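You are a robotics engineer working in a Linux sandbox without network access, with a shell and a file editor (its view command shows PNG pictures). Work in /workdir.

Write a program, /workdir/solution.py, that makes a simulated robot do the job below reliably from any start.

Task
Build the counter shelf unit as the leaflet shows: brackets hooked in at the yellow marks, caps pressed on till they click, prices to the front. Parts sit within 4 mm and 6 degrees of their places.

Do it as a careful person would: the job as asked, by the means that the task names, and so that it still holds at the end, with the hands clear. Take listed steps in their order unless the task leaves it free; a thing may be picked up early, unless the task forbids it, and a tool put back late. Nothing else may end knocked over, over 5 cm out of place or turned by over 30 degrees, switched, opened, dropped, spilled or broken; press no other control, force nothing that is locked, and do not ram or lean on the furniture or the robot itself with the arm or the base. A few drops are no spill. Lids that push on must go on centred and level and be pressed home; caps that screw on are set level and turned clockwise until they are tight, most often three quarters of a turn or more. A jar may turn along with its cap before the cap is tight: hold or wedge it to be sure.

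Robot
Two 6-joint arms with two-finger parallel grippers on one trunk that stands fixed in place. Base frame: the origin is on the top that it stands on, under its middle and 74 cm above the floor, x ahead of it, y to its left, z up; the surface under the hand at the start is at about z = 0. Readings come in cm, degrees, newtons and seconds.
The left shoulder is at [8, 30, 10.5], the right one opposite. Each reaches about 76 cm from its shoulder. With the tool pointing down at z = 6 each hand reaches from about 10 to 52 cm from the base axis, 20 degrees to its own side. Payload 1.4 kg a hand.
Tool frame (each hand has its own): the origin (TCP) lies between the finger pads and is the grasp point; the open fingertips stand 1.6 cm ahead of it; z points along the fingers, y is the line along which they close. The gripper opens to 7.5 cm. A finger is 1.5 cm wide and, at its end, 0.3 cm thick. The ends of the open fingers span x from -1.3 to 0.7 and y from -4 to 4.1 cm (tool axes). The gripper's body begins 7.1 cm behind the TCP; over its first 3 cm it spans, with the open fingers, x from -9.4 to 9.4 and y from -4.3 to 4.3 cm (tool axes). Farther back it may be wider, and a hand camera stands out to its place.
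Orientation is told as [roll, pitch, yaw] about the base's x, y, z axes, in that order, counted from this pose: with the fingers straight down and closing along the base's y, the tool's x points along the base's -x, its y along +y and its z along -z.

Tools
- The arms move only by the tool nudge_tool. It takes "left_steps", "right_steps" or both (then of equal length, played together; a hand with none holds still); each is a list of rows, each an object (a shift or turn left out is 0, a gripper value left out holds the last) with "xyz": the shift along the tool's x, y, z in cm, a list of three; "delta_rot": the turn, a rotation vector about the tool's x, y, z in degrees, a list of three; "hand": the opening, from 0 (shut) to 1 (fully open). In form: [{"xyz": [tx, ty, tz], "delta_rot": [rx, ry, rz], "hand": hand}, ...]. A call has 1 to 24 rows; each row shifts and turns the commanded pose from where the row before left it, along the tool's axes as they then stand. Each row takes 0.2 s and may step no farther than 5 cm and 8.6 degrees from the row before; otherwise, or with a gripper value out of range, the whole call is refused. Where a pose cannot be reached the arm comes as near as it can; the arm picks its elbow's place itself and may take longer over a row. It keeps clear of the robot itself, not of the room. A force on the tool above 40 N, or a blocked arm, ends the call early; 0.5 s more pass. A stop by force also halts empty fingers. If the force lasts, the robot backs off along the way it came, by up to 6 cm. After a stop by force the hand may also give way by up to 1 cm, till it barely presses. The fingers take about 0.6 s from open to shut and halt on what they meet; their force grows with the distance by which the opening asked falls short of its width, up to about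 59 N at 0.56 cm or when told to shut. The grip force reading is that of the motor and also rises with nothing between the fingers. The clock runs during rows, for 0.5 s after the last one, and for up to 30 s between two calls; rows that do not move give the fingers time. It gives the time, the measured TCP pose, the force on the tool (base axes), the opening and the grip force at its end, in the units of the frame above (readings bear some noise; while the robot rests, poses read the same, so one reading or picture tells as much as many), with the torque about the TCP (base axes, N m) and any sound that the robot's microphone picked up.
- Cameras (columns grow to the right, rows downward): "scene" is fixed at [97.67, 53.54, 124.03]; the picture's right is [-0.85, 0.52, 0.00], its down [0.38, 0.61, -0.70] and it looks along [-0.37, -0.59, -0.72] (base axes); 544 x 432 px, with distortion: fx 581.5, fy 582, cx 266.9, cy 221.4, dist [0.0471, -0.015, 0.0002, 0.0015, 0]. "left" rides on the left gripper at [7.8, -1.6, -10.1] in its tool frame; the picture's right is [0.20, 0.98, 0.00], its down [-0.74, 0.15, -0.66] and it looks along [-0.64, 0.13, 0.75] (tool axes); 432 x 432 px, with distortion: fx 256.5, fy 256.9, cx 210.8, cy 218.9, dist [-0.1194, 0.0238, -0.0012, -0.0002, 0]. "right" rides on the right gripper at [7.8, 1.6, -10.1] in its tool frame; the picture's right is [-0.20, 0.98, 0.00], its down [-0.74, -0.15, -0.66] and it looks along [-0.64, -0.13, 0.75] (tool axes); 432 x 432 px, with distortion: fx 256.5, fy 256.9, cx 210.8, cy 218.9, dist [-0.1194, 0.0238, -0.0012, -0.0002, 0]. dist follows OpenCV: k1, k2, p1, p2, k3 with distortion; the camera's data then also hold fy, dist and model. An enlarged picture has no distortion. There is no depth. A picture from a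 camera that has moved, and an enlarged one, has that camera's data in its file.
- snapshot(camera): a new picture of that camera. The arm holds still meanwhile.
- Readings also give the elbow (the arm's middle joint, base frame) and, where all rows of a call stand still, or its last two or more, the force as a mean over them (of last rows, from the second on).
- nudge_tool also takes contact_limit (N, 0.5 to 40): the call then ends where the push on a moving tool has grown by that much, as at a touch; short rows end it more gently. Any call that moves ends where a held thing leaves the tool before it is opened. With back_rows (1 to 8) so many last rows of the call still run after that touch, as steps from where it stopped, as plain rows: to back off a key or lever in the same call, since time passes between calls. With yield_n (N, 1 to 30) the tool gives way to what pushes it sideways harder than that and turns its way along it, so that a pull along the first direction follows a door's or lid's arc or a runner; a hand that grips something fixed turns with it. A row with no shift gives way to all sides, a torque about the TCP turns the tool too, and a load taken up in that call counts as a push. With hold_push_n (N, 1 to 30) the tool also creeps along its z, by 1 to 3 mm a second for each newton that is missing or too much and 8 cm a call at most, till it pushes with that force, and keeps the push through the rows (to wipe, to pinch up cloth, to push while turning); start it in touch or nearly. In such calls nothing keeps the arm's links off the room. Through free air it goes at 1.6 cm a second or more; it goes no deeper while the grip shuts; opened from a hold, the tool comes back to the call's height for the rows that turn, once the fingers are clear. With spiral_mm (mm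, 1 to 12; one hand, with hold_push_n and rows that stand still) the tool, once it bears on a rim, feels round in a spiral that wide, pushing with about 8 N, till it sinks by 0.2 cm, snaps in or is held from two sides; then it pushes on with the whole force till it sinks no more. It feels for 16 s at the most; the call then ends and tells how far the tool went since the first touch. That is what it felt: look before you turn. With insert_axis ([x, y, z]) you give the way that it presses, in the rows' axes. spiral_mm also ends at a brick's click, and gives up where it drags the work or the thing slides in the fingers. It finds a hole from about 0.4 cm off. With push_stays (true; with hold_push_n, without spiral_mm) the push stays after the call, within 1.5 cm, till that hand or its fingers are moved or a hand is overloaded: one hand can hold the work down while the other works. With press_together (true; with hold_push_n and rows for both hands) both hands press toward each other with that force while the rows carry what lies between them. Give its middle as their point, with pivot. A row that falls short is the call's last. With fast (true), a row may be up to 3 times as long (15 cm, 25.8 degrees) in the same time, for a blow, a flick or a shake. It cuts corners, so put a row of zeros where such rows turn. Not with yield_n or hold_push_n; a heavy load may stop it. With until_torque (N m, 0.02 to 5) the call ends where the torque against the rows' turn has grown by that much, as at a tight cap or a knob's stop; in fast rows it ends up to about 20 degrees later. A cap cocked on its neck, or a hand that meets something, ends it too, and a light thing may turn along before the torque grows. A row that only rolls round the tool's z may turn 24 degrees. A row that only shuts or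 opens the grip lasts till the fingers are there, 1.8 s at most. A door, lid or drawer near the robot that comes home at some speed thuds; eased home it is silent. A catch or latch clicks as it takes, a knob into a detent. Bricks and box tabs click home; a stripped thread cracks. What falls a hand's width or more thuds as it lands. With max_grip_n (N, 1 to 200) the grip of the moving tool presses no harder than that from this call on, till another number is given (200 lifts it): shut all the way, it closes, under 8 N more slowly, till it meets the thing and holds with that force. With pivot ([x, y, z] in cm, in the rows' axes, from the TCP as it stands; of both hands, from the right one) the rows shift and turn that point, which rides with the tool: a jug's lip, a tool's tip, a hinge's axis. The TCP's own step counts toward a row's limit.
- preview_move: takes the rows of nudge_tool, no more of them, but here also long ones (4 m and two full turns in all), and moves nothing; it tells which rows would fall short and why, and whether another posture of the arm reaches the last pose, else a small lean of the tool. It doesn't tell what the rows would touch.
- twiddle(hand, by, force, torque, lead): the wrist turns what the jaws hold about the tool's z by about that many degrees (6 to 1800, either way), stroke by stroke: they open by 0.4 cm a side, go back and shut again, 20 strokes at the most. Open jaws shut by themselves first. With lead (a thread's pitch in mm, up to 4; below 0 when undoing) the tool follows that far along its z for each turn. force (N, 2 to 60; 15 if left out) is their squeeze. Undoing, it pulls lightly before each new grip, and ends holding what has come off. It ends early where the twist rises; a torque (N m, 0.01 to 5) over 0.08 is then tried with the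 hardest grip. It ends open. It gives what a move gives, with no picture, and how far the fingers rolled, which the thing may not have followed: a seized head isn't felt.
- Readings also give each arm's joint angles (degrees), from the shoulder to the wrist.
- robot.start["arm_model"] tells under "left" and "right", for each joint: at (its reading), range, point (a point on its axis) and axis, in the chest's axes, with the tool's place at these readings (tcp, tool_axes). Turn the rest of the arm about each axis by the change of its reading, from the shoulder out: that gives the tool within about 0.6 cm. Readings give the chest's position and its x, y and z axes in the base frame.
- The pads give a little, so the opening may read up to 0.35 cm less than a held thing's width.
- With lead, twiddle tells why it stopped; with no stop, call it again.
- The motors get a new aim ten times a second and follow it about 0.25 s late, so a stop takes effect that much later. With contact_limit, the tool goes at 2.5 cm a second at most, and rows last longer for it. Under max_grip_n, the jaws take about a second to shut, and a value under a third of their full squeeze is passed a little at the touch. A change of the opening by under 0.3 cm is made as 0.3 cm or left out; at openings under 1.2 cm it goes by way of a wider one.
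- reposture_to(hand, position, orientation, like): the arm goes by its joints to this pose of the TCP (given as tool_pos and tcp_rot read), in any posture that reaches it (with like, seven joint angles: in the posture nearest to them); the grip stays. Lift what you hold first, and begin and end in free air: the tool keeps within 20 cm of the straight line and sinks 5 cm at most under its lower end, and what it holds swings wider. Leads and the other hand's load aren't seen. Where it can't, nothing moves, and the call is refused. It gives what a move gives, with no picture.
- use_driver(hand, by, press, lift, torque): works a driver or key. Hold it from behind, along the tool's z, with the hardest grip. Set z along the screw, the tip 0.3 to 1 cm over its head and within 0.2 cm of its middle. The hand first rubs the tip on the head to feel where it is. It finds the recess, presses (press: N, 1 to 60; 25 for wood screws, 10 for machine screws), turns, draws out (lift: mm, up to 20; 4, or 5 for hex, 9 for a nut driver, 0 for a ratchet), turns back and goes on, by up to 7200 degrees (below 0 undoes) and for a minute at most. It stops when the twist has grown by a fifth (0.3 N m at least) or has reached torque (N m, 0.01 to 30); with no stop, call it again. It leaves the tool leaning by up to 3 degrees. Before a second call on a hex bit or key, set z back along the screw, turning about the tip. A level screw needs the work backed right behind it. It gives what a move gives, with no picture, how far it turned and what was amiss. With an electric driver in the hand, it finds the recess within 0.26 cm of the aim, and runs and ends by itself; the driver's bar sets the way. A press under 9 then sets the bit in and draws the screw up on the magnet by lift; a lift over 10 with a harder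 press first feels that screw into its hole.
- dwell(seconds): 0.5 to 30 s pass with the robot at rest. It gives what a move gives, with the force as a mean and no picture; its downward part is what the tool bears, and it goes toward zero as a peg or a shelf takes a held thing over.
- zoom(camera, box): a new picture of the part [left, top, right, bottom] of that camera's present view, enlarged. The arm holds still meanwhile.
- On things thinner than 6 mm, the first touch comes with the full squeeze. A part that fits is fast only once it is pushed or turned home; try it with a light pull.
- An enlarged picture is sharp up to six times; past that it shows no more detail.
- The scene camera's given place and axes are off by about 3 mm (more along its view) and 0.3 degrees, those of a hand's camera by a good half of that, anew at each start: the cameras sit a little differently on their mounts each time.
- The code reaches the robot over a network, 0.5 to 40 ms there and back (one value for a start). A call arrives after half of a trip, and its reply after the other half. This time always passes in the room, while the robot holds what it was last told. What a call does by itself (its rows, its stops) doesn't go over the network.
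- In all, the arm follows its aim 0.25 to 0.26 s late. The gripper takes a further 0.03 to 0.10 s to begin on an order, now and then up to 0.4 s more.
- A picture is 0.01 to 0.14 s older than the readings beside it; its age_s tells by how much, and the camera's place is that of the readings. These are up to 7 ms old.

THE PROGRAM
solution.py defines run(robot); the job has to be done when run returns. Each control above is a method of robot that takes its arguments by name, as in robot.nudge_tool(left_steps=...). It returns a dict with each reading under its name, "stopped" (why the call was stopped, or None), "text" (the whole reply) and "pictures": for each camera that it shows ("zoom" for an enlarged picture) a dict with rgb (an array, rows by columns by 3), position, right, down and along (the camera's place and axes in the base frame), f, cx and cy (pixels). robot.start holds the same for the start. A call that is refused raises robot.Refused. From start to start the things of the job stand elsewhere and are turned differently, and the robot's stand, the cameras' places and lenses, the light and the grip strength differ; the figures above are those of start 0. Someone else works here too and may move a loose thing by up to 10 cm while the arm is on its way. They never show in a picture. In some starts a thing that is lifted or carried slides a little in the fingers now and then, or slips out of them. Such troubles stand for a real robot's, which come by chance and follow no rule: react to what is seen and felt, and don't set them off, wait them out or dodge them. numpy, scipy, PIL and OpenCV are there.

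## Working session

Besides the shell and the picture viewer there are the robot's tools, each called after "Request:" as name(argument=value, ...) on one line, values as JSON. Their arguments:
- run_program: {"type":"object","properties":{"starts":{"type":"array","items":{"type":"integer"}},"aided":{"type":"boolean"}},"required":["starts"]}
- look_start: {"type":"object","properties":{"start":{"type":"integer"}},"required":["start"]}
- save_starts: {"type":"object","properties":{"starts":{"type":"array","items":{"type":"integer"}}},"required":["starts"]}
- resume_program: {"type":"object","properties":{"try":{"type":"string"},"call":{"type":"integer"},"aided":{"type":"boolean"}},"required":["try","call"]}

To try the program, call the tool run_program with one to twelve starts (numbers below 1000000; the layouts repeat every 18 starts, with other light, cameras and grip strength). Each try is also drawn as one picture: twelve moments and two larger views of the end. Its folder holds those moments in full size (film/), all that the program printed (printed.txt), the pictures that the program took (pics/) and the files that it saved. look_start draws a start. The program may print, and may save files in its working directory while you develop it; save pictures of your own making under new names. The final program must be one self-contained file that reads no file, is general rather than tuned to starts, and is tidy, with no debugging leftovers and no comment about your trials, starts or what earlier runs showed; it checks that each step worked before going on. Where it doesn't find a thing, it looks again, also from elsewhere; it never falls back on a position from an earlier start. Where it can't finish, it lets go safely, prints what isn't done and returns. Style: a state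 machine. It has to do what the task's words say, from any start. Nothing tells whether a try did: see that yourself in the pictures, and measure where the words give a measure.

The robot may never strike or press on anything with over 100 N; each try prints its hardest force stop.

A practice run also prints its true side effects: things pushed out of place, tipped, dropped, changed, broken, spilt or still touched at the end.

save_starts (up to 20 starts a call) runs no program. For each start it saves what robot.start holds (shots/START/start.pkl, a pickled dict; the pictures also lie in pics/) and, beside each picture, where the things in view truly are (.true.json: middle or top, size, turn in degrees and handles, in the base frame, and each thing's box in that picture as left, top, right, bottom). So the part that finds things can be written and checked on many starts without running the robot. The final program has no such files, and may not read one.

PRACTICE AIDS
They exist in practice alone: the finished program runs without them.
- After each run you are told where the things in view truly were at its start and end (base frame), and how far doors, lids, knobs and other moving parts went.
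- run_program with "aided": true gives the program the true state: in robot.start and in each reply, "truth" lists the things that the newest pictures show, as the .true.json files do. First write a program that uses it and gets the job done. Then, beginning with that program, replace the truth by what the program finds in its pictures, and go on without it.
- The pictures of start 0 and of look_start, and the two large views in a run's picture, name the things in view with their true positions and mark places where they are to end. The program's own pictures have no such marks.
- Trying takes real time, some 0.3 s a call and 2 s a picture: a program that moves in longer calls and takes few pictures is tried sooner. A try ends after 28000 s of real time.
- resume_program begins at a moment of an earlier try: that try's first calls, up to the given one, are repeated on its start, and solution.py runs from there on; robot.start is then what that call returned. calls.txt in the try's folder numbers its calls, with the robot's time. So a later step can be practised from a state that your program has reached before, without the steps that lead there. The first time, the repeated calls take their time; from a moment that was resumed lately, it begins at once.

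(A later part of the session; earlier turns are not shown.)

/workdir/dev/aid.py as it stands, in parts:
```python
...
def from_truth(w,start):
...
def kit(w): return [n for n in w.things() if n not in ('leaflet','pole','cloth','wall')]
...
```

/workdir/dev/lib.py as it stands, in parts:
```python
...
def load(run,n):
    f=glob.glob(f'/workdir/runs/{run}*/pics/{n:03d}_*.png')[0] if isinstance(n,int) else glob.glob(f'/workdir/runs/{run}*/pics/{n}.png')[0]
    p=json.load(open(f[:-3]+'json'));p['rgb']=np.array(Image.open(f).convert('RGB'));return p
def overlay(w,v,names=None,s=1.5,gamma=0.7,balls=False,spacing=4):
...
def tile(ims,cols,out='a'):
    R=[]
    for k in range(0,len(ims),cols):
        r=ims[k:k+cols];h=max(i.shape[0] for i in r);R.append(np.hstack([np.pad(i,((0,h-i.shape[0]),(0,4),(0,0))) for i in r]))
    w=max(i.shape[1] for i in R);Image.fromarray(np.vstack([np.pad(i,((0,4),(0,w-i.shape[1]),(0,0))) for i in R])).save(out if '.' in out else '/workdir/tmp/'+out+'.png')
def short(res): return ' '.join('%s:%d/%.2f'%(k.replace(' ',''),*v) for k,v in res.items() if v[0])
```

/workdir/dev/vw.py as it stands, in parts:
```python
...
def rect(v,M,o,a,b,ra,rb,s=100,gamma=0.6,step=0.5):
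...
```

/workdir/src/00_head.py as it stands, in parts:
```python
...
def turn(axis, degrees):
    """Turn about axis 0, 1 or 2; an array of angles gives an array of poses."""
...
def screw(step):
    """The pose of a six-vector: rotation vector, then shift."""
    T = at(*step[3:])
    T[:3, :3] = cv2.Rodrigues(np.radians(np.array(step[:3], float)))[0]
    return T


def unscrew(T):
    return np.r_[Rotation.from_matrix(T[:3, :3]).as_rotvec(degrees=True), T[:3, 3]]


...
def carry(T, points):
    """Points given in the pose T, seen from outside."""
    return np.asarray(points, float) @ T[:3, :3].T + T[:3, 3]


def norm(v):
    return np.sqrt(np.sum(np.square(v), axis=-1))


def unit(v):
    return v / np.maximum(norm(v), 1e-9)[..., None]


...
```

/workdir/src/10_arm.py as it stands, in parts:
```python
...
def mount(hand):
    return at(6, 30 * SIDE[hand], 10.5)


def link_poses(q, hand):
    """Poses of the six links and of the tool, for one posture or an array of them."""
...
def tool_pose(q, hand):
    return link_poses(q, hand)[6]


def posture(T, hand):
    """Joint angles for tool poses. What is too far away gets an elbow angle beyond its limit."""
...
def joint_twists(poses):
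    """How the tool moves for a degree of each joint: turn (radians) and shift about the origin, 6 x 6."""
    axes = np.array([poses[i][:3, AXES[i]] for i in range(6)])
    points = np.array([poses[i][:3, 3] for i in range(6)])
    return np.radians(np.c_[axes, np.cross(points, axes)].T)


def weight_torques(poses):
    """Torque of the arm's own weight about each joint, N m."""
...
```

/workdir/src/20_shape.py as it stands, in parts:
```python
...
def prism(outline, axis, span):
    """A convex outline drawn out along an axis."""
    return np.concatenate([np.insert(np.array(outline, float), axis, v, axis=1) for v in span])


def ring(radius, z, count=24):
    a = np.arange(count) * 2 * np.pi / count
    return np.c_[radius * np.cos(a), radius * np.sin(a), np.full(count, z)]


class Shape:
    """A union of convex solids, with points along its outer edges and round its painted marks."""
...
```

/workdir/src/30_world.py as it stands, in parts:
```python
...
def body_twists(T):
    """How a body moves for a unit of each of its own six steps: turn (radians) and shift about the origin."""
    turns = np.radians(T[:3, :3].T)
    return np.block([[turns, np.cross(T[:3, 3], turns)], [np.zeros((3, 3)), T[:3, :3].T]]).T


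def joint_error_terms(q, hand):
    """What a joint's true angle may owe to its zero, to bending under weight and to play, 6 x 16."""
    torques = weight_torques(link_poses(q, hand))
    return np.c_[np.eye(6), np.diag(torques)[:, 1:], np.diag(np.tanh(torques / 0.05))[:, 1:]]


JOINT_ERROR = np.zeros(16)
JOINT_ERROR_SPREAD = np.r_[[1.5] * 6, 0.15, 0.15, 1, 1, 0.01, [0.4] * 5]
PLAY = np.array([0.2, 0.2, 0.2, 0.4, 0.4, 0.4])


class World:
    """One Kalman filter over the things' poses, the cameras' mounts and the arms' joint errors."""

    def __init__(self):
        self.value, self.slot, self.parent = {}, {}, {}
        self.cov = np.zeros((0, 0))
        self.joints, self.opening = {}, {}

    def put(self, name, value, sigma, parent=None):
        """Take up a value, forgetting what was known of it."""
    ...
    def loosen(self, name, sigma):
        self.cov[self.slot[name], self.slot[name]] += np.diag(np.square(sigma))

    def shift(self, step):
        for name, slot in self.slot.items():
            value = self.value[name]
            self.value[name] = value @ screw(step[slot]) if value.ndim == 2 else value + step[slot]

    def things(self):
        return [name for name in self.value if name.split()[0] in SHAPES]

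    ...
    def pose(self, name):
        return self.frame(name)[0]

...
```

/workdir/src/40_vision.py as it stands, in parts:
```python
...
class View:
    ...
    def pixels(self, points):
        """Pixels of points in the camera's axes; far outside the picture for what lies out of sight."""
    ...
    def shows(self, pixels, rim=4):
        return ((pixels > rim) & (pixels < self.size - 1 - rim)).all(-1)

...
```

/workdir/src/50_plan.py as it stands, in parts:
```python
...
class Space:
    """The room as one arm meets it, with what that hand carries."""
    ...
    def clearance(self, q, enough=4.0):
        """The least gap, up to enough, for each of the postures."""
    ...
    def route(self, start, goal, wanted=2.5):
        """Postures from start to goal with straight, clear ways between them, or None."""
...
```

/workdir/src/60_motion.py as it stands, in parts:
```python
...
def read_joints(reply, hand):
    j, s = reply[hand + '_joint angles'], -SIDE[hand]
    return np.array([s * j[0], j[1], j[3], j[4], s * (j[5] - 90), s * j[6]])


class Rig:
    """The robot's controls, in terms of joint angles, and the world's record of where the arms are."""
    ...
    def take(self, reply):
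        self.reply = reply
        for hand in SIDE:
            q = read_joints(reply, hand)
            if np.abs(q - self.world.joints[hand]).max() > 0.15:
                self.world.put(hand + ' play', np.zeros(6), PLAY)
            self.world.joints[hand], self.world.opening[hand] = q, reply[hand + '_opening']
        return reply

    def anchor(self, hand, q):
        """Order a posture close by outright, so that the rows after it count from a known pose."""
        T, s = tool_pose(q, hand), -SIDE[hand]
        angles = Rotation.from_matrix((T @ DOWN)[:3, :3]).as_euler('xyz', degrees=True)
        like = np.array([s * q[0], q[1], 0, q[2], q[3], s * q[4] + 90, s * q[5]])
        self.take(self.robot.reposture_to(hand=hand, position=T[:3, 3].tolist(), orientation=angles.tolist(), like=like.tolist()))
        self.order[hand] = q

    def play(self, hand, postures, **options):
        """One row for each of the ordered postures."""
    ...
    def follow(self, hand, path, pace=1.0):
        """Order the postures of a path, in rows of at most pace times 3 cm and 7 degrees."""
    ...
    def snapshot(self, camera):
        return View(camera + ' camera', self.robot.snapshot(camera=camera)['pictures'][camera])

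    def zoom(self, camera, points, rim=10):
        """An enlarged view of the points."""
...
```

View /workdir/tmp/a.png

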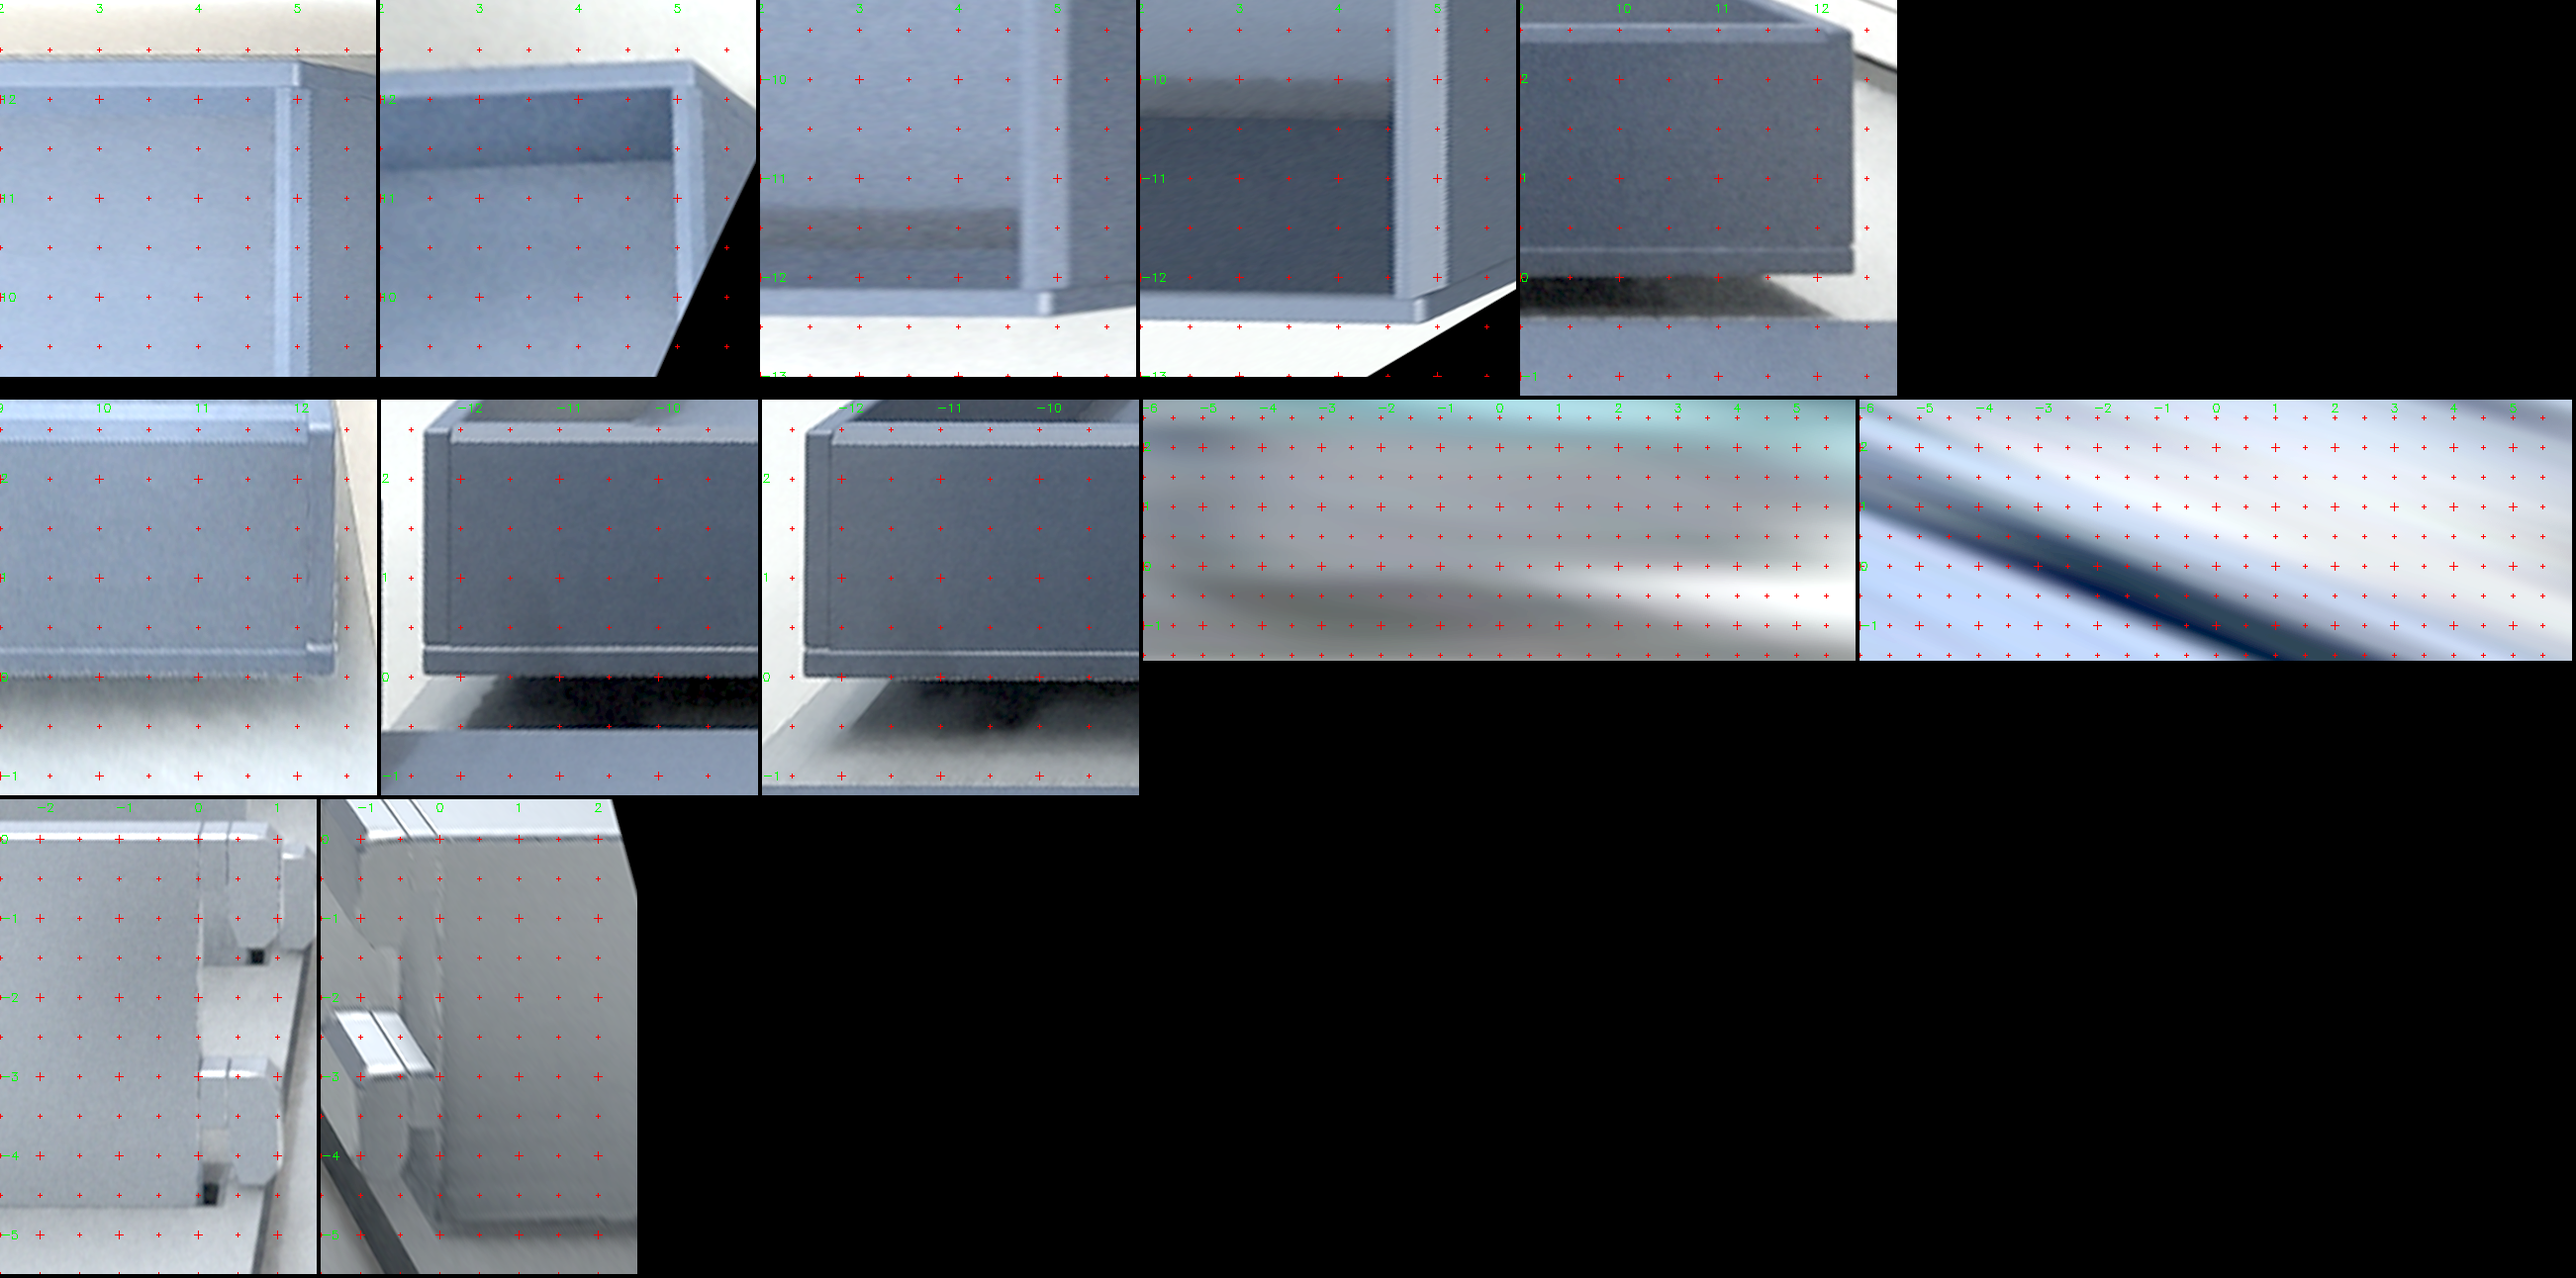

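```bash
cd /workdir/dev && cat > armfit.py <<'E'
from aid import *
from scipy.optimize import least_squares
def feats(q,o,pq,h,kind):
    t=weight_torques(link_poses(q,h));F=[np.eye(6)]
    if 'g' in kind: F.append(np.diag(t)[:,1:5])
    if 'b' in kind: F.append(np.diag(np.tanh(t/.05))[:,1:5])
    if 'd' in kind: F.append(np.diag(np.sign(q-pq)))
    if 'o' in kind: F.append(np.diag(o-q))
    if 'l' in kind: F.append(np.diag((q-(0,20,90,0,0,0))/60))
    if 's' in kind: F+=[np.diag(np.sin(np.radians(q))),np.diag(np.cos(np.radians(q)))]
    if 'S' in kind: F+=[np.diag(np.sin(2*np.radians(q))),np.diag(np.cos(2*np.radians(q)))]
    return np.concatenate(F,1)
for run in ('009_start2','009_start5','009_start3'):
    w,G=pickle.load(open(f'/workdir/runs/{run}/ba.pkl','rb'));h='right'
    D=[(T,q[h],o[h],H) for T,cam,q,o,H in G if cam==h+' camera']
    for kind in ('','g','gb','gd','go','gl','gs','gsS','gk','gbd','gbds','gbdk'):
        F=[feats(q,o,D[i-1][1],h,kind) for i,(T,q,o,H) in enumerate(D)];n=F[0].shape[1]
        W=[]
        for T,q,o,H in D:
            J=np.linalg.solve(body_twists(T),joint_twists(link_poses(q,h)));C=4*np.linalg.inv(H)+J@J.T*.15**2;W.append(np.linalg.inv(np.linalg.cholesky(C)))
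        def res(x,raw=False):
            out=[]
            for (T,q,o,H),f,L in zip(D,F,W):
                qq=q+f@x[:n];M=screw(x[n+6:n+12])@mount(h)
                for i in range(6): M=M@LINKS[i]@(screw(x[n+12+6*i:n+18+6*i]) if 'k' in kind else np.eye(4))@turn(AXES[i],qq[i])
                e=unscrew(inv(T)@M@TCP@HAND_CAMERA[h]@screw(x[n:n+6]));out.append(e if raw else L@e)
            return np.array(out) if raw else np.r_[np.ravel(out),x[:n]/2,x[n:]/.3]
        r=least_squares(res,np.zeros(n+12+36*('k' in kind)),loss='soft_l1',max_nfev=6)
        print(run,kind,'%.0f'%r.cost,1.48*np.median(np.abs(res(r.x,True)),0), r.x[:n] if kind in('gbd','go') else '')
E
python armfit.py
```

```text
009_start2  285 [0.36 0.41 0.3  0.18 0.14 0.12] 
009_start2 g 310 [0.36 0.35 0.34 0.17 0.18 0.18] 
009_start2 gb 291 [0.33 0.32 0.26 0.18 0.16 0.16] 
009_start2 gd 289 [0.21 0.24 0.3  0.17 0.16 0.18] 
009_start2 go 301 [0.3  0.29 0.26 0.17 0.18 0.17] [-0.15 -0.13  0.03  0.53 -0.07 -0.77  0.05  0.09  0.55  0.21 -0.24  0.01 -0.08 -0.03 -0.11 -0.1 ]
009_start2 gl 290 [0.3  0.33 0.33 0.2  0.17 0.18] 
009_start2 gs 292 [0.29 0.27 0.34 0.17 0.17 0.18] 
009_start2 gsS 258 [0.22 0.3  0.26 0.14 0.12 0.1 ] 
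009_start2 gk 289 [0.42 0.4  0.27 0.17 0.22 0.12] 
009_start2 gbd 250 [0.2  0.18 0.35 0.12 0.13 0.07] [-0.17 -0.18  0.02  0.35 -0.09 -0.78  0.04  0.07  0.38  0.02  0.2   0.02  0.4   0.2  -0.16 -0.03 -0.02  0.06 -0.08 -0.02]
009_start2 gbds 242 [0.15 0.18 0.28 0.1  0.1  0.08] 
009_start2 gbdk 253 [0.2  0.28 0.28 0.1  0.16 0.1 ] 
009_start5  101 [0.26 0.32 0.33 0.08 0.1  0.12] 
009_start5 g 130 [0.19 0.38 0.31 0.21 0.17 0.15] 
009_start5 gb 79 [0.21 0.22 0.2  0.12 0.08 0.09] 
009_start5 gd 77 [0.28 0.26 0.26 0.1  0.1  0.08] 
009_start5 go 108 [0.23 0.37 0.22 0.15 0.15 0.1 ] [-0.38 -0.37  0.04  0.7  -1.65 -1.1   0.08  0.13  0.58  0.11 -0.12 -0.09  0.04  0.07 -0.11 -0.08]
009_start5 gl 152 [0.53 0.42 0.36 0.14 0.12 0.15] 
009_start5 gs 137 [0.41 0.38 0.32 0.15 0.13 0.14] 
009_start5 gsS 126 [0.46 0.39 0.28 0.13 0.13 0.15] 
009_start5 gk 212 [0.47 0.54 0.45 0.17 0.15 0.14] 
009_start5 gbd 133 [0.33 0.33 0.37 0.18 0.15 0.08] [-0.11 -0.2   0.02  0.36 -1.25 -0.87 -0.01  0.09  0.33 -0.04  0.24  0.02  0.36  0.09 -0.11  0.1  -0.05 -0.   -0.04 -0.09]
009_start5 gbds 125 [0.28 0.3  0.34 0.18 0.12 0.09] 
009_start5 gbdk 205 [0.48 0.55 0.49 0.17 0.16 0.14] 
009_start3  89 [0.25 0.2  0.23 0.08 0.08 0.08] 
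009_start3 g 183 [0.43 0.39 0.33 0.25 0.17 0.15] 
009_start3 gb 229 [0.48 0.35 0.39 0.33 0.22 0.18] 
009_start3 gd 168 [0.38 0.32 0.29 0.27 0.15 0.18] 
009_start3 go 193 [0.47 0.41 0.35 0.32 0.19 0.18] [ 0.3  -0.13 -0.01  0.04  0.63 -2.07 -0.01  0.07  0.12  0.14 -0.17  0.02 -0.13 -0.03 -0.22 -0.11]
009_start3 gl 192 [0.39 0.32 0.34 0.19 0.17 0.17] 
009_start3 gs 219 [0.57 0.48 0.56 0.29 0.21 0.19] 
009_start3 gsS 315 [0.74 0.72 0.69 0.23 0.26 0.17] 
009_start3 gk 292 [0.59 0.63 0.55 0.22 0.18 0.14] 
009_start3 gbd 128 [0.28 0.19 0.23 0.07 0.12 0.08] [ 0.42 -0.05  0.   -0.04  0.52 -1.95  0.03  0.11  0.03  0.03  0.01  0.   -0.04  0.16 -0.12  0.05 -0.08  0.02 -0.09 -0.08]
009_start3 gbds 249 [0.58 0.48 0.57 0.31 0.25 0.21] 
009_start3 gbdk 287 [0.53 0.56 0.49 0.19 0.17 0.15] 
```

```bash
cd /workdir/dev && python - <<'E'
s=open('armfit.py').read()
s=s[:s.index("        r=least_squares")]+'''        x=np.zeros(n+12+36*('k' in kind));J=np.stack([(res(x+e*1e-3)-res(x))/1e-3 for e in np.eye(len(x))],1)
        for it in range(12):
            r=res(x);wt=np.ones(len(r));m=(r[:6*len(D)].reshape(-1,6)**2).mean(1);wt[:6*len(D)]=np.repeat(1/(1+m/3),6) if it else 1
            x-=np.linalg.solve(J.T@(J*wt[:,None]),J.T@(wt*r))
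        print(run,kind,n,'%.2f'%np.median(m),1.48*np.median(np.abs(res(x,True)),0), x[:n] if kind in('gbd','go') else '')
'''
open('armfit.py','w').write(s)
E
python armfit.py
```

```text
009_start2  6 2.36 [0.39 0.41 0.3  0.14 0.15 0.13] 
009_start2 g 10 1.45 [0.22 0.36 0.25 0.13 0.1  0.11] 
009_start2 gb 14 1.34 [0.25 0.34 0.2  0.12 0.1  0.12] 
009_start2 gd 16 1.40 [0.18 0.24 0.23 0.1  0.11 0.09] 
009_start2 go 16 1.66 [0.18 0.26 0.2  0.12 0.1  0.1 ] [-0.45 -0.28  0.29  0.92 -0.16 -1.5   0.08  0.02  0.48  0.98 -0.2  -0.12 -0.08 -0.09 -0.04 -0.17]
009_start2 gl 16 1.33 [0.24 0.37 0.22 0.13 0.11 0.1 ] 
009_start2 gs 22 1.03 [0.21 0.26 0.25 0.13 0.12 0.11] 
009_start2 gsS 34 1.17 [0.22 0.29 0.21 0.13 0.11 0.09] 
009_start2 gk 10 1.26 [0.21 0.34 0.22 0.12 0.12 0.09] 
009_start2 gbd 20 1.35 [0.17 0.19 0.23 0.11 0.08 0.08] [-0.45 -0.41  0.23  0.71 -0.18 -1.51  0.07  0.    0.35  0.26  0.19  0.23  0.24  0.19 -0.14 -0.07 -0.02 -0.   -0.06 -0.05]
009_start2 gbds 32 1.25 [0.15 0.24 0.25 0.11 0.09 0.08] 
009_start2 gbdk 20 1.27 [0.19 0.25 0.22 0.09 0.09 0.08] 
009_start5  6 0.87 [0.26 0.3  0.29 0.1  0.07 0.12] 
009_start5 g 10 0.51 [0.18 0.28 0.2  0.09 0.1  0.11] 
009_start5 gb 14 0.32 [0.17 0.21 0.21 0.08 0.07 0.08] 
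009_start5 gd 16 0.40 [0.16 0.21 0.19 0.09 0.07 0.08] 
009_start5 go 16 0.46 [0.16 0.25 0.19 0.09 0.09 0.08] [-0.79 -0.19  0.13  1.36 -1.81 -2.08  0.09  0.02  0.43  0.89 -0.19 -0.15 -0.07 -0.05 -0.12 -0.16]
009_start5 gl 16 0.45 [0.12 0.25 0.2  0.08 0.08 0.09] 
009_start5 gs 22 0.36 [0.15 0.19 0.17 0.08 0.07 0.07] 
009_start5 gsS 34 0.28 [0.16 0.17 0.17 0.07 0.07 0.06] 
009_start5 gk 10 0.46 [0.13 0.25 0.19 0.09 0.09 0.08] 
009_start5 gbd 20 0.22 [0.12 0.15 0.19 0.05 0.05 0.06] [-0.75 -0.23  0.43  0.35 -1.8  -2.06  0.04 -0.08  0.49  0.3   0.29  0.43  0.76  0.2  -0.14  0.01 -0.02  0.   -0.03 -0.07]
009_start5 gbds 32 0.19 [0.12 0.11 0.16 0.06 0.05 0.06] 
009_start5 gbdk 20 0.19 [0.13 0.12 0.14 0.06 0.06 0.05] 
009_start3  6 0.69 [0.24 0.21 0.24 0.08 0.06 0.07] 
009_start3 g 10 0.41 [0.2  0.18 0.17 0.06 0.05 0.09] 
009_start3 gb 14 0.37 [0.18 0.19 0.17 0.05 0.05 0.08] 
009_start3 gd 16 0.26 [0.14 0.13 0.13 0.05 0.05 0.05] 
009_start3 go 16 0.29 [0.15 0.16 0.15 0.05 0.05 0.07] [ 0.32 -0.15  0.01  0.28  0.86 -4.15  0.05  0.06  0.3   0.78 -0.28 -0.09 -0.04 -0.05 -0.19 -0.09]
009_start3 gl 16 0.34 [0.19 0.18 0.17 0.06 0.05 0.09] 
009_start3 gs 22 0.34 [0.2  0.16 0.18 0.05 0.05 0.07] 
009_start3 gsS 34 0.34 [0.19 0.17 0.15 0.06 0.05 0.07] 
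009_start3 gk 10 0.35 [0.17 0.18 0.18 0.05 0.04 0.09] 
009_start3 gbd 20 0.24 [0.15 0.12 0.13 0.04 0.05 0.05] [ 0.33 -0.29  0.1  -0.04  0.84 -4.14  0.04  0.03  0.32  0.68  0.2   0.1   0.23  0.08 -0.14 -0.03 -0.01 -0.02 -0.06 -0.04]
009_start3 gbds 32 0.25 [0.17 0.12 0.13 0.04 0.05 0.05] 
009_start3 gbdk 20 0.23 [0.14 0.14 0.13 0.03 0.04 0.06] 
```

```bash
cd /workdir && cat > src/25_parts.py <<'E'


def mirrored(outline):
    return [(s * a, b) for s in (-1, 1) for a, b in outline]


def base_shape():
    y, z, socket = (-13.46, 13.46), (0, 5.06), (-7.68, -4.72)
    ridge = [box((-8.48, socket[0]), y, z), box((socket[1], -4), y, z), box(socket, y, (0, 4.8))]
    ridge += [box(socket, span, z) for span in ((y[0], -12.59), (-9.41, 9.41), (12.59, y[1]))]
    plate = box((-4, 8.48), y, (0, 2.53))
    return Shape([plate] + ridge, blocks=[plate, box((-8.5, -4), y, z)])


def upright_shape():
    y, z = (-1.4, 1.4), (0, 26)
    spigot = np.r_[ring(0.445, 26), ring(0.445, 26.75), ring(0.3, 26.9)]
    marks = [(np.array([(1.3, s * a, h + b) for a, b in ((0.47, 0), (1.12, 0), (1.12, 1.88), (0.47, 1.88))]), np.eye(3)[0])
             for s in (-1, 1) for h in (6.56, 9.56, 18.56, 21.56)]
    return Shape([box((-0.56, 1.3), y, z), box((-1.3, -0.96), y, z), box((-0.96, -0.56), (-0.7, 0.7), z), spigot], marks,
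                 [box((-1.3, 1.3), y, z), spigot])


def bracket_shape():
    y = (-0.15, 0.15)
    solids = [prism([(0, 0), (9, 0), (9, -1.54), (1.9, -5.2), (0, -5.2)], 1, y),
              box((9, 11.06), y, (-1.54, 0)), box((10.58, 11.06), y, (0, 0.6))]
    for z in (0, -3):
        head = [(-0.39, 0), (-0.88, 0), (-1.03, -0.15), (-1.03, -1.17), (-0.85, -1.36), (-0.53, -1.36), (-0.39, -1.05)]
        solids += [box((-0.39, 0), y, (z - 0.66, z)), prism(np.add(head, (0, z)), 1, y)]
    return Shape(solids, blocks=[box((-1, 4), y, (-5.2, 0)), box((4, 7), y, (-3.8, 0)), box((7, 11), y, (-2, 0)), solids[2]])


def shelf_shape():
    plate = box((-5.1, 5.1), (-12.4, 12.4), (0, 0.24))
    lip = prism([(4.85, 0.24), (5.1, 0.24), (5.1, 2.3), (5.0, 2.45), (4.95, 2.45), (4.85, 2.3)], 1, (-12.15, 12.15))
    return Shape([plate, lip] + [box((-5.1, 5.1), (s * 12.15, s * 12.4), (0.24, 2.44)) for s in (-1, 1)])


def tray_shape():
    solids = [box((-1.6, 11.56), (-13.24, 13.75), (0, 0.49)), box((9.57, 11.37), (-13.04, 2.95), (0.49, 4.2)),
              box((-0.8, 3.2), (-13.04, 2.95), (0.49, 1.28))]
    cheeks = [box((9.57, 11.37), 1.16 - 4.2 * k + s * np.array((0.24, 0.6)), (4.2, 5)) for k in range(4) for s in (-1, 1)]
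    return Shape(solids + cheeks, blocks=solids)


# Each part has its front towards x. The rack holds uprights, panels and rails, the tray brackets, the board shelves.
SHAPES = {
    'base': base_shape(),
    'upright': upright_shape(),
    'panel': Shape([prism(mirrored([(9.9, 0), (10.2, 0.3), (10.2, 6.7), (9.9, 7)]), 0, (-0.15, 0.15))]),
    'cap': Shape([np.r_[ring(1.47, 0), ring(1.47, 1.43)]]),
    'bracket': bracket_shape(),
    'shelf': shelf_shape(),
    'rail': Shape([box((-0.46, 0.46), (-11.79, 11.79), (-2.6, 0))]),
    'rack': Shape([box((-12.5, 12.5), (-10.53, 5.66), (0, 2)), box((-12.5, 12.5), (5.66, 10.68), (0, 4))]),
    'tray': tray_shape(),
    'board': Shape([box((-13, 13), (-12.25, 12.25), (0, 0.55))]),
    'leaflet': Shape([prism([(0, 0), (-16, 26), (-16.5, 25.7), (-0.7, 0)], 1, (-21.5, 21.5))],
                     blocks=[box((-20, 0.5 - 2 * k), (-22, 22), (0, 3.3 * k + 3.3)) for k in range(8)]),
    'pole': Shape([box((-2, 2), (-2, 2), (0, 90)), box((-5, 5), (-5, 5), (0, 9))]),
    'cloth': Shape([box((-15, 15), (0, 30), (0, 11))]),
    'wall': Shape([box((-5, 0), (-150, 150), (0, 100))]),
}
HOMES = {'upright 1': ('rack', at(2, 8.28, 0.4)), 'upright 2': ('rack', at(-8, 8.28, 0.4)),
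         **{f'panel {k + 1}': ('rack', at(0, -2.24 - 3.3 * k, 0.4) @ turn(2, 90)) for k in range(3)},
         **{f'rail {k + 1}': ('rack', at(0, 1.08 + 3.2 * k, 2.98) @ turn(2, 90)) for k in range(2)},
         **{f'bracket {k + 1}': ('tray', at(0, 1.16 - 4.2 * k, 5.8)) for k in range(4)}}


def kind_of(name):
    return name.split()[0]


def shape_of(name):
    return SHAPES[kind_of(name)]
E
python - <<'E'
s=open('/workdir/src/30_world.py').read()
a=s.index('def joint_error_terms');b=s.index('class World')
s=s[:a]+'''def joint_error_terms(q, hand):
    """What the joints' true angles owe to their zeros, to bending under weight and to backlash, 6 x 14."""
    torques = weight_torques(link_poses(q, hand))
    return np.c_[np.eye(6), np.diag(torques)[:, 1:5], np.diag(np.tanh(torques / 0.05))[:, 1:5]]


JOINT_ERROR = np.r_[np.zeros(6), 0.05, 0.04, 0.38, 0.45, [0.2] * 4]
JOINT_ERROR_SPREAD = np.r_[0.8, 0.6, 0.6, 1.6, 1.8, 2.6, 0.03, 0.04, 0.15, 0.25, [0.1] * 4]
PLAY = np.array([0.17, 0.15, 0.15, 0.25, 0.25, 0.3])


'''+s[b:]
s=s.replace('''    def shift(self''','''    def fade(self, name, keep, sigma):
        """Let a zero-mean unknown keep only that share of its value."""
        slot = self.slot[name]
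        self.value[name] = self.value[name] * keep
        self.cov[slot] *= keep
        self.cov[:, slot] *= keep
        self.loosen(name, sigma * np.sqrt(1 - keep ** 2))

    def shift(self''').replace("name.split()[0] in SHAPES","kind_of(name) in SHAPES")
open('/workdir/src/30_world.py','w').write(s)
s=open('/workdir/src/60_motion.py').read()
s=s.replace('''    j, s = reply[hand + '_joint angles'], -SIDE[hand]
    return np.array([s * j[0], j[1], j[3], j[4], s * (j[5] - 90), s * j[6]])
''','''    """The joint readings, sharpened by the finer reading of the tool's pose."""
    j, s = reply[hand + '_joint angles'], -SIDE[hand]
    q = np.array([s * j[0], j[1], j[3], j[4], s * (j[5] - 90), s * j[6]])
    roll, pitch, yaw = reply[hand + '_tcp_rot']
    fine = posture(at(*reply[hand + '_tool_pos']) @ turn(2, yaw) @ turn(1, pitch) @ turn(0, roll) @ DOWN, hand)
    return fine if np.abs(fine - q).max() < 1.5 else q
''').replace('''            if np.abs(q - self.world.joints[hand]).max() > 0.15:
                self.world.put(hand + ' play', np.zeros(6), PLAY)
''','''            self.world.fade(hand + ' play', np.exp(-np.abs(q - self.world.joints[hand]).max() / 25), PLAY)
''')
open('/workdir/src/60_motion.py','w').write(s)
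s=open('/workdir/dev/aid.py').read()
s+='''def which(robot):
    p=robot.start['pictures']['scene']['position']
    return min(range(18),key=lambda s:norm(p-pickle.load(open(f'/workdir/shots/{s}/start.pkl','rb'))['pictures']['scene']['position']))
'''
open('/workdir/dev/aid.py','w').write(s)
E
cat > solution.py <<'E'
import sys;sys.path.insert(0,'/workdir/dev')
from aid import *
def run(robot):
    st=which(robot);rig=Rig(robot);w=rig.world;from_truth(w,st);rng=np.random.default_rng(st);log=[]
    park={'right':np.array([-10,-20,70,60,0,0.]),'left':np.array([60,-20,70,60,0,0.])}
    for h in SIDE:
        rig.anchor(h,w.joints[h]+(0,-6,0,0,0,0));rig.follow(h,[park[h]])
    h='right';names=[n for n in kit(w) if n[:3] not in('cap','she')]
    fit(w,[rig.zoom('scene',carry(w.pose(n),shape_of(n).bounds)) for n in ('base','rack','tray')],names)
    for q in ([0,10,60,80,0,0],[20,5,65,70,-30,60],[-30,15,60,70,40,-70],[0,-10,85,60,10,100]):
        rig.follow(h,Space(w,h).route(rig.order[h],np.array(q,float)));print(short(fit(w,[rig.snapshot(h)],names,48))[:50])
    print(w.value['right error'])
    eye=w.pose('scene camera')[:3,3];sp=Space(w,h);out=[]
    Q=rng.uniform(LOW+8,HIGH-8,(400000,6));Q[:,0]*=.5;T=tool_pose(Q,h);d=np.einsum('nji,nj->ni',T[:,:3,:3],unit(eye-T[:,:3,3]))
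    for a in ([0,1,0],[0,-1,0],[1,0,0],[-1,0,0],[0,0,1]):
        k=np.argsort(-d@a)[:300];k=k[(sp.clearance(Q[k])>=3.9)&rig.lens['scene'].shows(rig.lens['scene'].pixels(carry(inv(w.pose('scene camera')),T[k,:3,3])),100)]
        rig.follow(h,sp.route(rig.order[h],Q[k[0]]));rig.take(robot.dwell(seconds=.5))
        out.append((copy.deepcopy(w),rig.zoom('scene',carry(w.pose(h),box((-11,10),(-7,7),(-20,2)))),rig.snapshot('scene')))
    pickle.dump(out,open('g.pkl','wb'))
    q0=np.array([-20,0,85,70,30,40.]);rig.follow(h,sp.route(rig.order[h],q0))
    for j in [0]+list(np.r_[np.arange(0.25,2.6,.25),np.arange(2.25,-2.6,-.25),np.arange(-2.25,0.1,.25)]):
        rig.play(h,[q0+j]);print(j,w.joints[h]-q0,rig.reply['right_contact_force'])
    for k in range(3): rig.take(robot.dwell(seconds=3));print(w.joints[h]-q0)
E
```

```text
(no output)
```

Request:
run_program(starts=[5], aided=true)

```text
start 5: the program ran to its end; ended at 103 s after 83 calls; force stops 0; side effects: none; picture: runs/010_start5/film.png
truly, at the start (base frame, cm): shelf unit base middle [22.8, -41.5, 2.6], turned 90.0 degrees; slotted upright middle [32.9, -6.6, 13.9], turned 90.0 degrees; slotted upright middle [22.9, -6.5, 13.9], turned 90.0 degrees; back panel middle [30.8, -23.6, 3.9], turned 180.0 degrees; back panel middle [30.8, -20.3, 3.9], turned 180.0 degrees; back panel middle [30.8, -17.0, 3.9], turned 180.0 degrees; shelf bracket middle [41.2, -52.7, 3.5], turned 87.0 degrees; shelf bracket middle [41.4, -48.6, 3.5], turned 87.0 degrees; small shelf middle [31.5, -76.7, 2.3], turned 180.0 degrees; price rail middle [30.8, -13.7, 1.7], turned 180.0 degrees; shelf bracket middle [41.6, -44.4, 3.5], turned 87.0 degrees; shelf bracket middle [41.9, -40.2, 3.5],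 turned 87.0 degrees; small shelf middle [31.5, -64.3, 2.3], turned -180.0 degrees; price rail middle [30.8, -10.5, 1.7], turned 180.0 degrees; post cap middle [44.8, -35.7, 1.3], turned -141.0 degrees; post cap middle [40.4, -30.0, 1.3], turned 87.0 degrees
truly, at the end (base frame, cm): shelf unit base middle [22.8, -41.5, 2.6], turned 90.0 degrees; slotted upright middle [32.9, -6.6, 13.9], turned 90.0 degrees; slotted upright middle [22.9, -6.5, 13.9], turned 90.0 degrees; back panel middle [30.8, -23.6, 3.9], turned 180.0 degrees; back panel middle [30.8, -20.3, 3.9], turned 180.0 degrees; back panel middle [30.8, -17.0, 3.9], turned 180.0 degrees; shelf bracket middle [41.2, -52.7, 3.5], turned 87.0 degrees; shelf bracket middle [41.4, -48.6, 3.5], turned 87.0 degrees; small shelf middle [31.5, -76.7, 2.3], turned 180.0 degrees; price rail middle [30.8, -13.7, 1.7], turned 180.0 degrees; shelf bracket middle [41.6, -44.4, 3.5], turned 87.0 degrees; shelf bracket middle [41.9, -40.2, 3.5], turned 87.0 degrees; small shelf middle [31.5, -64.3, 2.3], turned -180.0 degrees; price rail middle [30.8, -10.5, 1.7], turned 180.0 degrees; post cap middle [44.8, -35.7, 1.3], turned -141.0 degrees; post cap middle [40.4, -30.0, 1.3], turned 87.0 degrees
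  0.2   0.2   0.18]
0 [ 0.08 -0.27 -0.17  0.01 -0.65 -0.4 ] [-0.8, -0.2, -0.8]
0.25 [ 0.32 -0.18 -0.12  0.02 -0.2  -0.29] [-0.1, 0.3, 0.4]
0.5 [ 0.43  0.08 -0.16  0.25  0.24  0.19] [0.5, -0.8, 0.4]
0.75 [0.78 0.41 0.16 0.64 0.51 0.78] [0.9, -0.7, -0.1]
1.0 [0.97 0.79 0.34 0.88 0.45 0.7 ] [-0.3, -0.6, 0.8]
1.25 [1.15 0.91 0.72 0.97 0.73 1.05] [0.8, -0.7, 0.8]
1.5 [1.29 1.21 0.85 1.63 0.92 1.48] [0.0, -0.3, -0.2]
1.75 [1.59 1.22 1.1  1.56 0.96 1.48] [1.7, 0.3, 0.9]
2.0 [1.71 1.56 1.46 1.93 1.24 1.96] [0.5, 0.1, 1.3]
2.25 [1.98 1.69 1.8  2.   1.37 1.93] [-0.2, -0.1, -0.8]
2.5 [2.35 2.36 1.84 2.29 1.87 2.46] [-0.1, -0.1, 0.8]
2.25 [2.25 2.4  1.8  2.33 1.81 2.31] [0.4, 0.6, 0.3]
2.0 [2.14 2.32 1.84 2.24 1.84 2.16] [0.4, 0.3, 0.6]
1.75 [2.03 2.23 1.84 1.97 1.78 2.08] [0.7, -0.4, 0.8]
1.5 [1.8  2.27 1.52 2.06 1.76 1.98] [-1.2, 0.2, -1.1]
1.25 [1.56 2.04 1.2  1.54 1.57 1.73] [2.1, -0.4, -0.2]
1.0 [1.08 1.83 1.17 1.21 1.38 1.24] [1.9, 0.6, 0.6]
0.75 [0.94 1.22 0.87 0.94 1.11 0.77] [1.9, 0.1, 1.0]
0.5 [0.77 1.24 0.78 1.02 0.95 0.86] [-0.4, -0.2, 0.0]
0.25 [0.53 1.21 0.3  0.98 0.82 0.74] [-0.1, 0.4, -1.3]
0.0 [0.07 0.81 0.3  0.56 0.35 0.07] [-0.4, 0.3, -0.8]
-0.25 [-0.13  0.42  0.07  0.09  0.24 -0.  ] [0.0, 0.1, -0.9]
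-0.5 [-0.38  0.06  0.05 -0.17 -0.08 -0.42] [0.0, 0.0, -1.4]
-0.75 [-0.56  0.17 -0.64  0.02 -0.24 -0.27] [-0.7, 0.1, -0.6]
-1.0 [-0.83 -0.54 -0.61 -0.66 -0.58 -0.78] [0.7, -0.3, 0.0]
-1.25 [-1.1  -0.64 -0.69 -0.69 -0.81 -0.86] [-0.2, 0.5, -1.5]
-1.5 [-1.37 -1.13 -0.9  -1.33 -1.16 -1.37] [1.3, -1.2, 0.7]
-1.75 [-1.52 -1.35 -1.18 -1.38 -1.31 -1.28] [0.6, -0.2, -0.2]
-2.0 [-1.74 -1.45 -1.4  -1.58 -1.37 -1.91] [-0.6, -0.1, -1.5]
-2.25 [-1.93 -1.56 -2.   -1.62 -1.58 -1.87] [-1.0, 1.1, -0.3]
-2.5 [-2.45 -1.87 -2.18 -2.15 -2.25 -2.44] [-0.1, 0.8, -0.1]
-2.25 [-2.25 -1.81 -2.24 -2.1  -2.19 -2.34] [1.1, -0.1, 0.3]
-2.0 [-2.15 -1.88 -1.92 -2.17 -2.15 -2.33] [0.5, -1.1, 0.6]
-1.75 [-2.1  -1.89 -1.77 -1.9  -2.18 -1.81] [0.0, 0.1, -0.3]
-1.5 [-1.87 -1.8  -1.78 -1.79 -2.12 -1.77] [0.9, 0.8, 0.3]
-1.25 [-1.46 -1.75 -1.49 -1.61 -1.7  -1.75] [-0.1, 0.0, 0.2]
-1.0 [-1.35 -1.32 -1.3  -1.07 -1.7  -1.28] [-0.4, -0.9, -0.6]
-0.75 [-0.9  -1.18 -1.04 -1.09 -1.28 -1.07] [-0.5, -0.6, -0.5]
-0.5 [-0.48 -1.1  -0.65 -1.09 -0.79 -0.66] [0.5, -0.2, 1.6]
-0.25 [-0.26 -0.51 -0.6  -0.57 -0.64 -0.43] [-0.2, 0.2, -0.2]
0.0 [-0.04 -0.41 -0.35 -0.49 -0.34 -0.13] [0.3, -0.5, 0.8]
[-0.03 -0.3  -0.45 -0.32 -0.32 -0.04]
[-0.02 -0.36 -0.33 -0.42 -0.36 -0.14]
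[-0.02 -0.36 -0.29 -0.39 -0.29 -0.11]
```

```bash
cd /workdir/dev && head -8 ../runs/010_start5/printed.txt; cat > t.py <<'E'
from aid import *
exec(open('vw.py').read().split('def rect')[1].join(['def rect','']))
out=pickle.load(open('/workdir/runs/010_start5/g.pkl','rb'));ims=[]
for (w,v,s),(o,a,b,ra,rb) in zip(out,[((0,0,0),ex,-ez,(-15,11),(-29,3))]*2+[((-3,0,0),ey,-ez,(-10,10),(-29,3))]*2+[((0,0,-6),ex,ey,(-13,11),(-9,9))]):
    M=inv(w.pose('scene camera'))@w.pose('right');print(unit(inv(M)[:3,3]))
    v.rgb=overlay(w,v,['cap 1'],1,0.6,True)//3+overlay(w,v,['cap 1'],1,0.6,False)//3*2
    ims.append(rect(v,M,o,a,b,ra,rb,25,1,2))
ims.append(overlay(out[0][0],out[0][2],['cap 1'],1.6,0.6,True))
tile(ims,3)
E
python t.py
```

```text
tray:64/0.97 bracket1:32/1.00 bracket2:38/1.00 bra
rack:42/0.98 tray:34/0.94 upright1:94/0.84 panel1:
tray:55/0.75 bracket2:5/1.00 bracket3:16/0.94 brac
base:68/0.84 rack:14/0.71 tray:110/0.95 panel3:5/1
[-0.17  0.43 -0.09 -0.1  -1.24 -2.3   0.04  0.04  0.37  0.47  0.21  0.2   0.2   0.18]
0 [ 0.08 -0.27 -0.17  0.01 -0.65 -0.4 ] [-0.8, -0.2, -0.8]
0.25 [ 0.32 -0.18 -0.12  0.02 -0.2  -0.29] [-0.1, 0.3, 0.4]
0.5 [ 0.43  0.08 -0.16  0.25  0.24  0.19] [0.5, -0.8, 0.4]
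[-0.09  1.    0.03]
[ 0.02 -1.   -0.05]
[ 1.    0.04 -0.  ]
[-1.   -0.07 -0.05]
[-0.   -0.02  1.  ]
```

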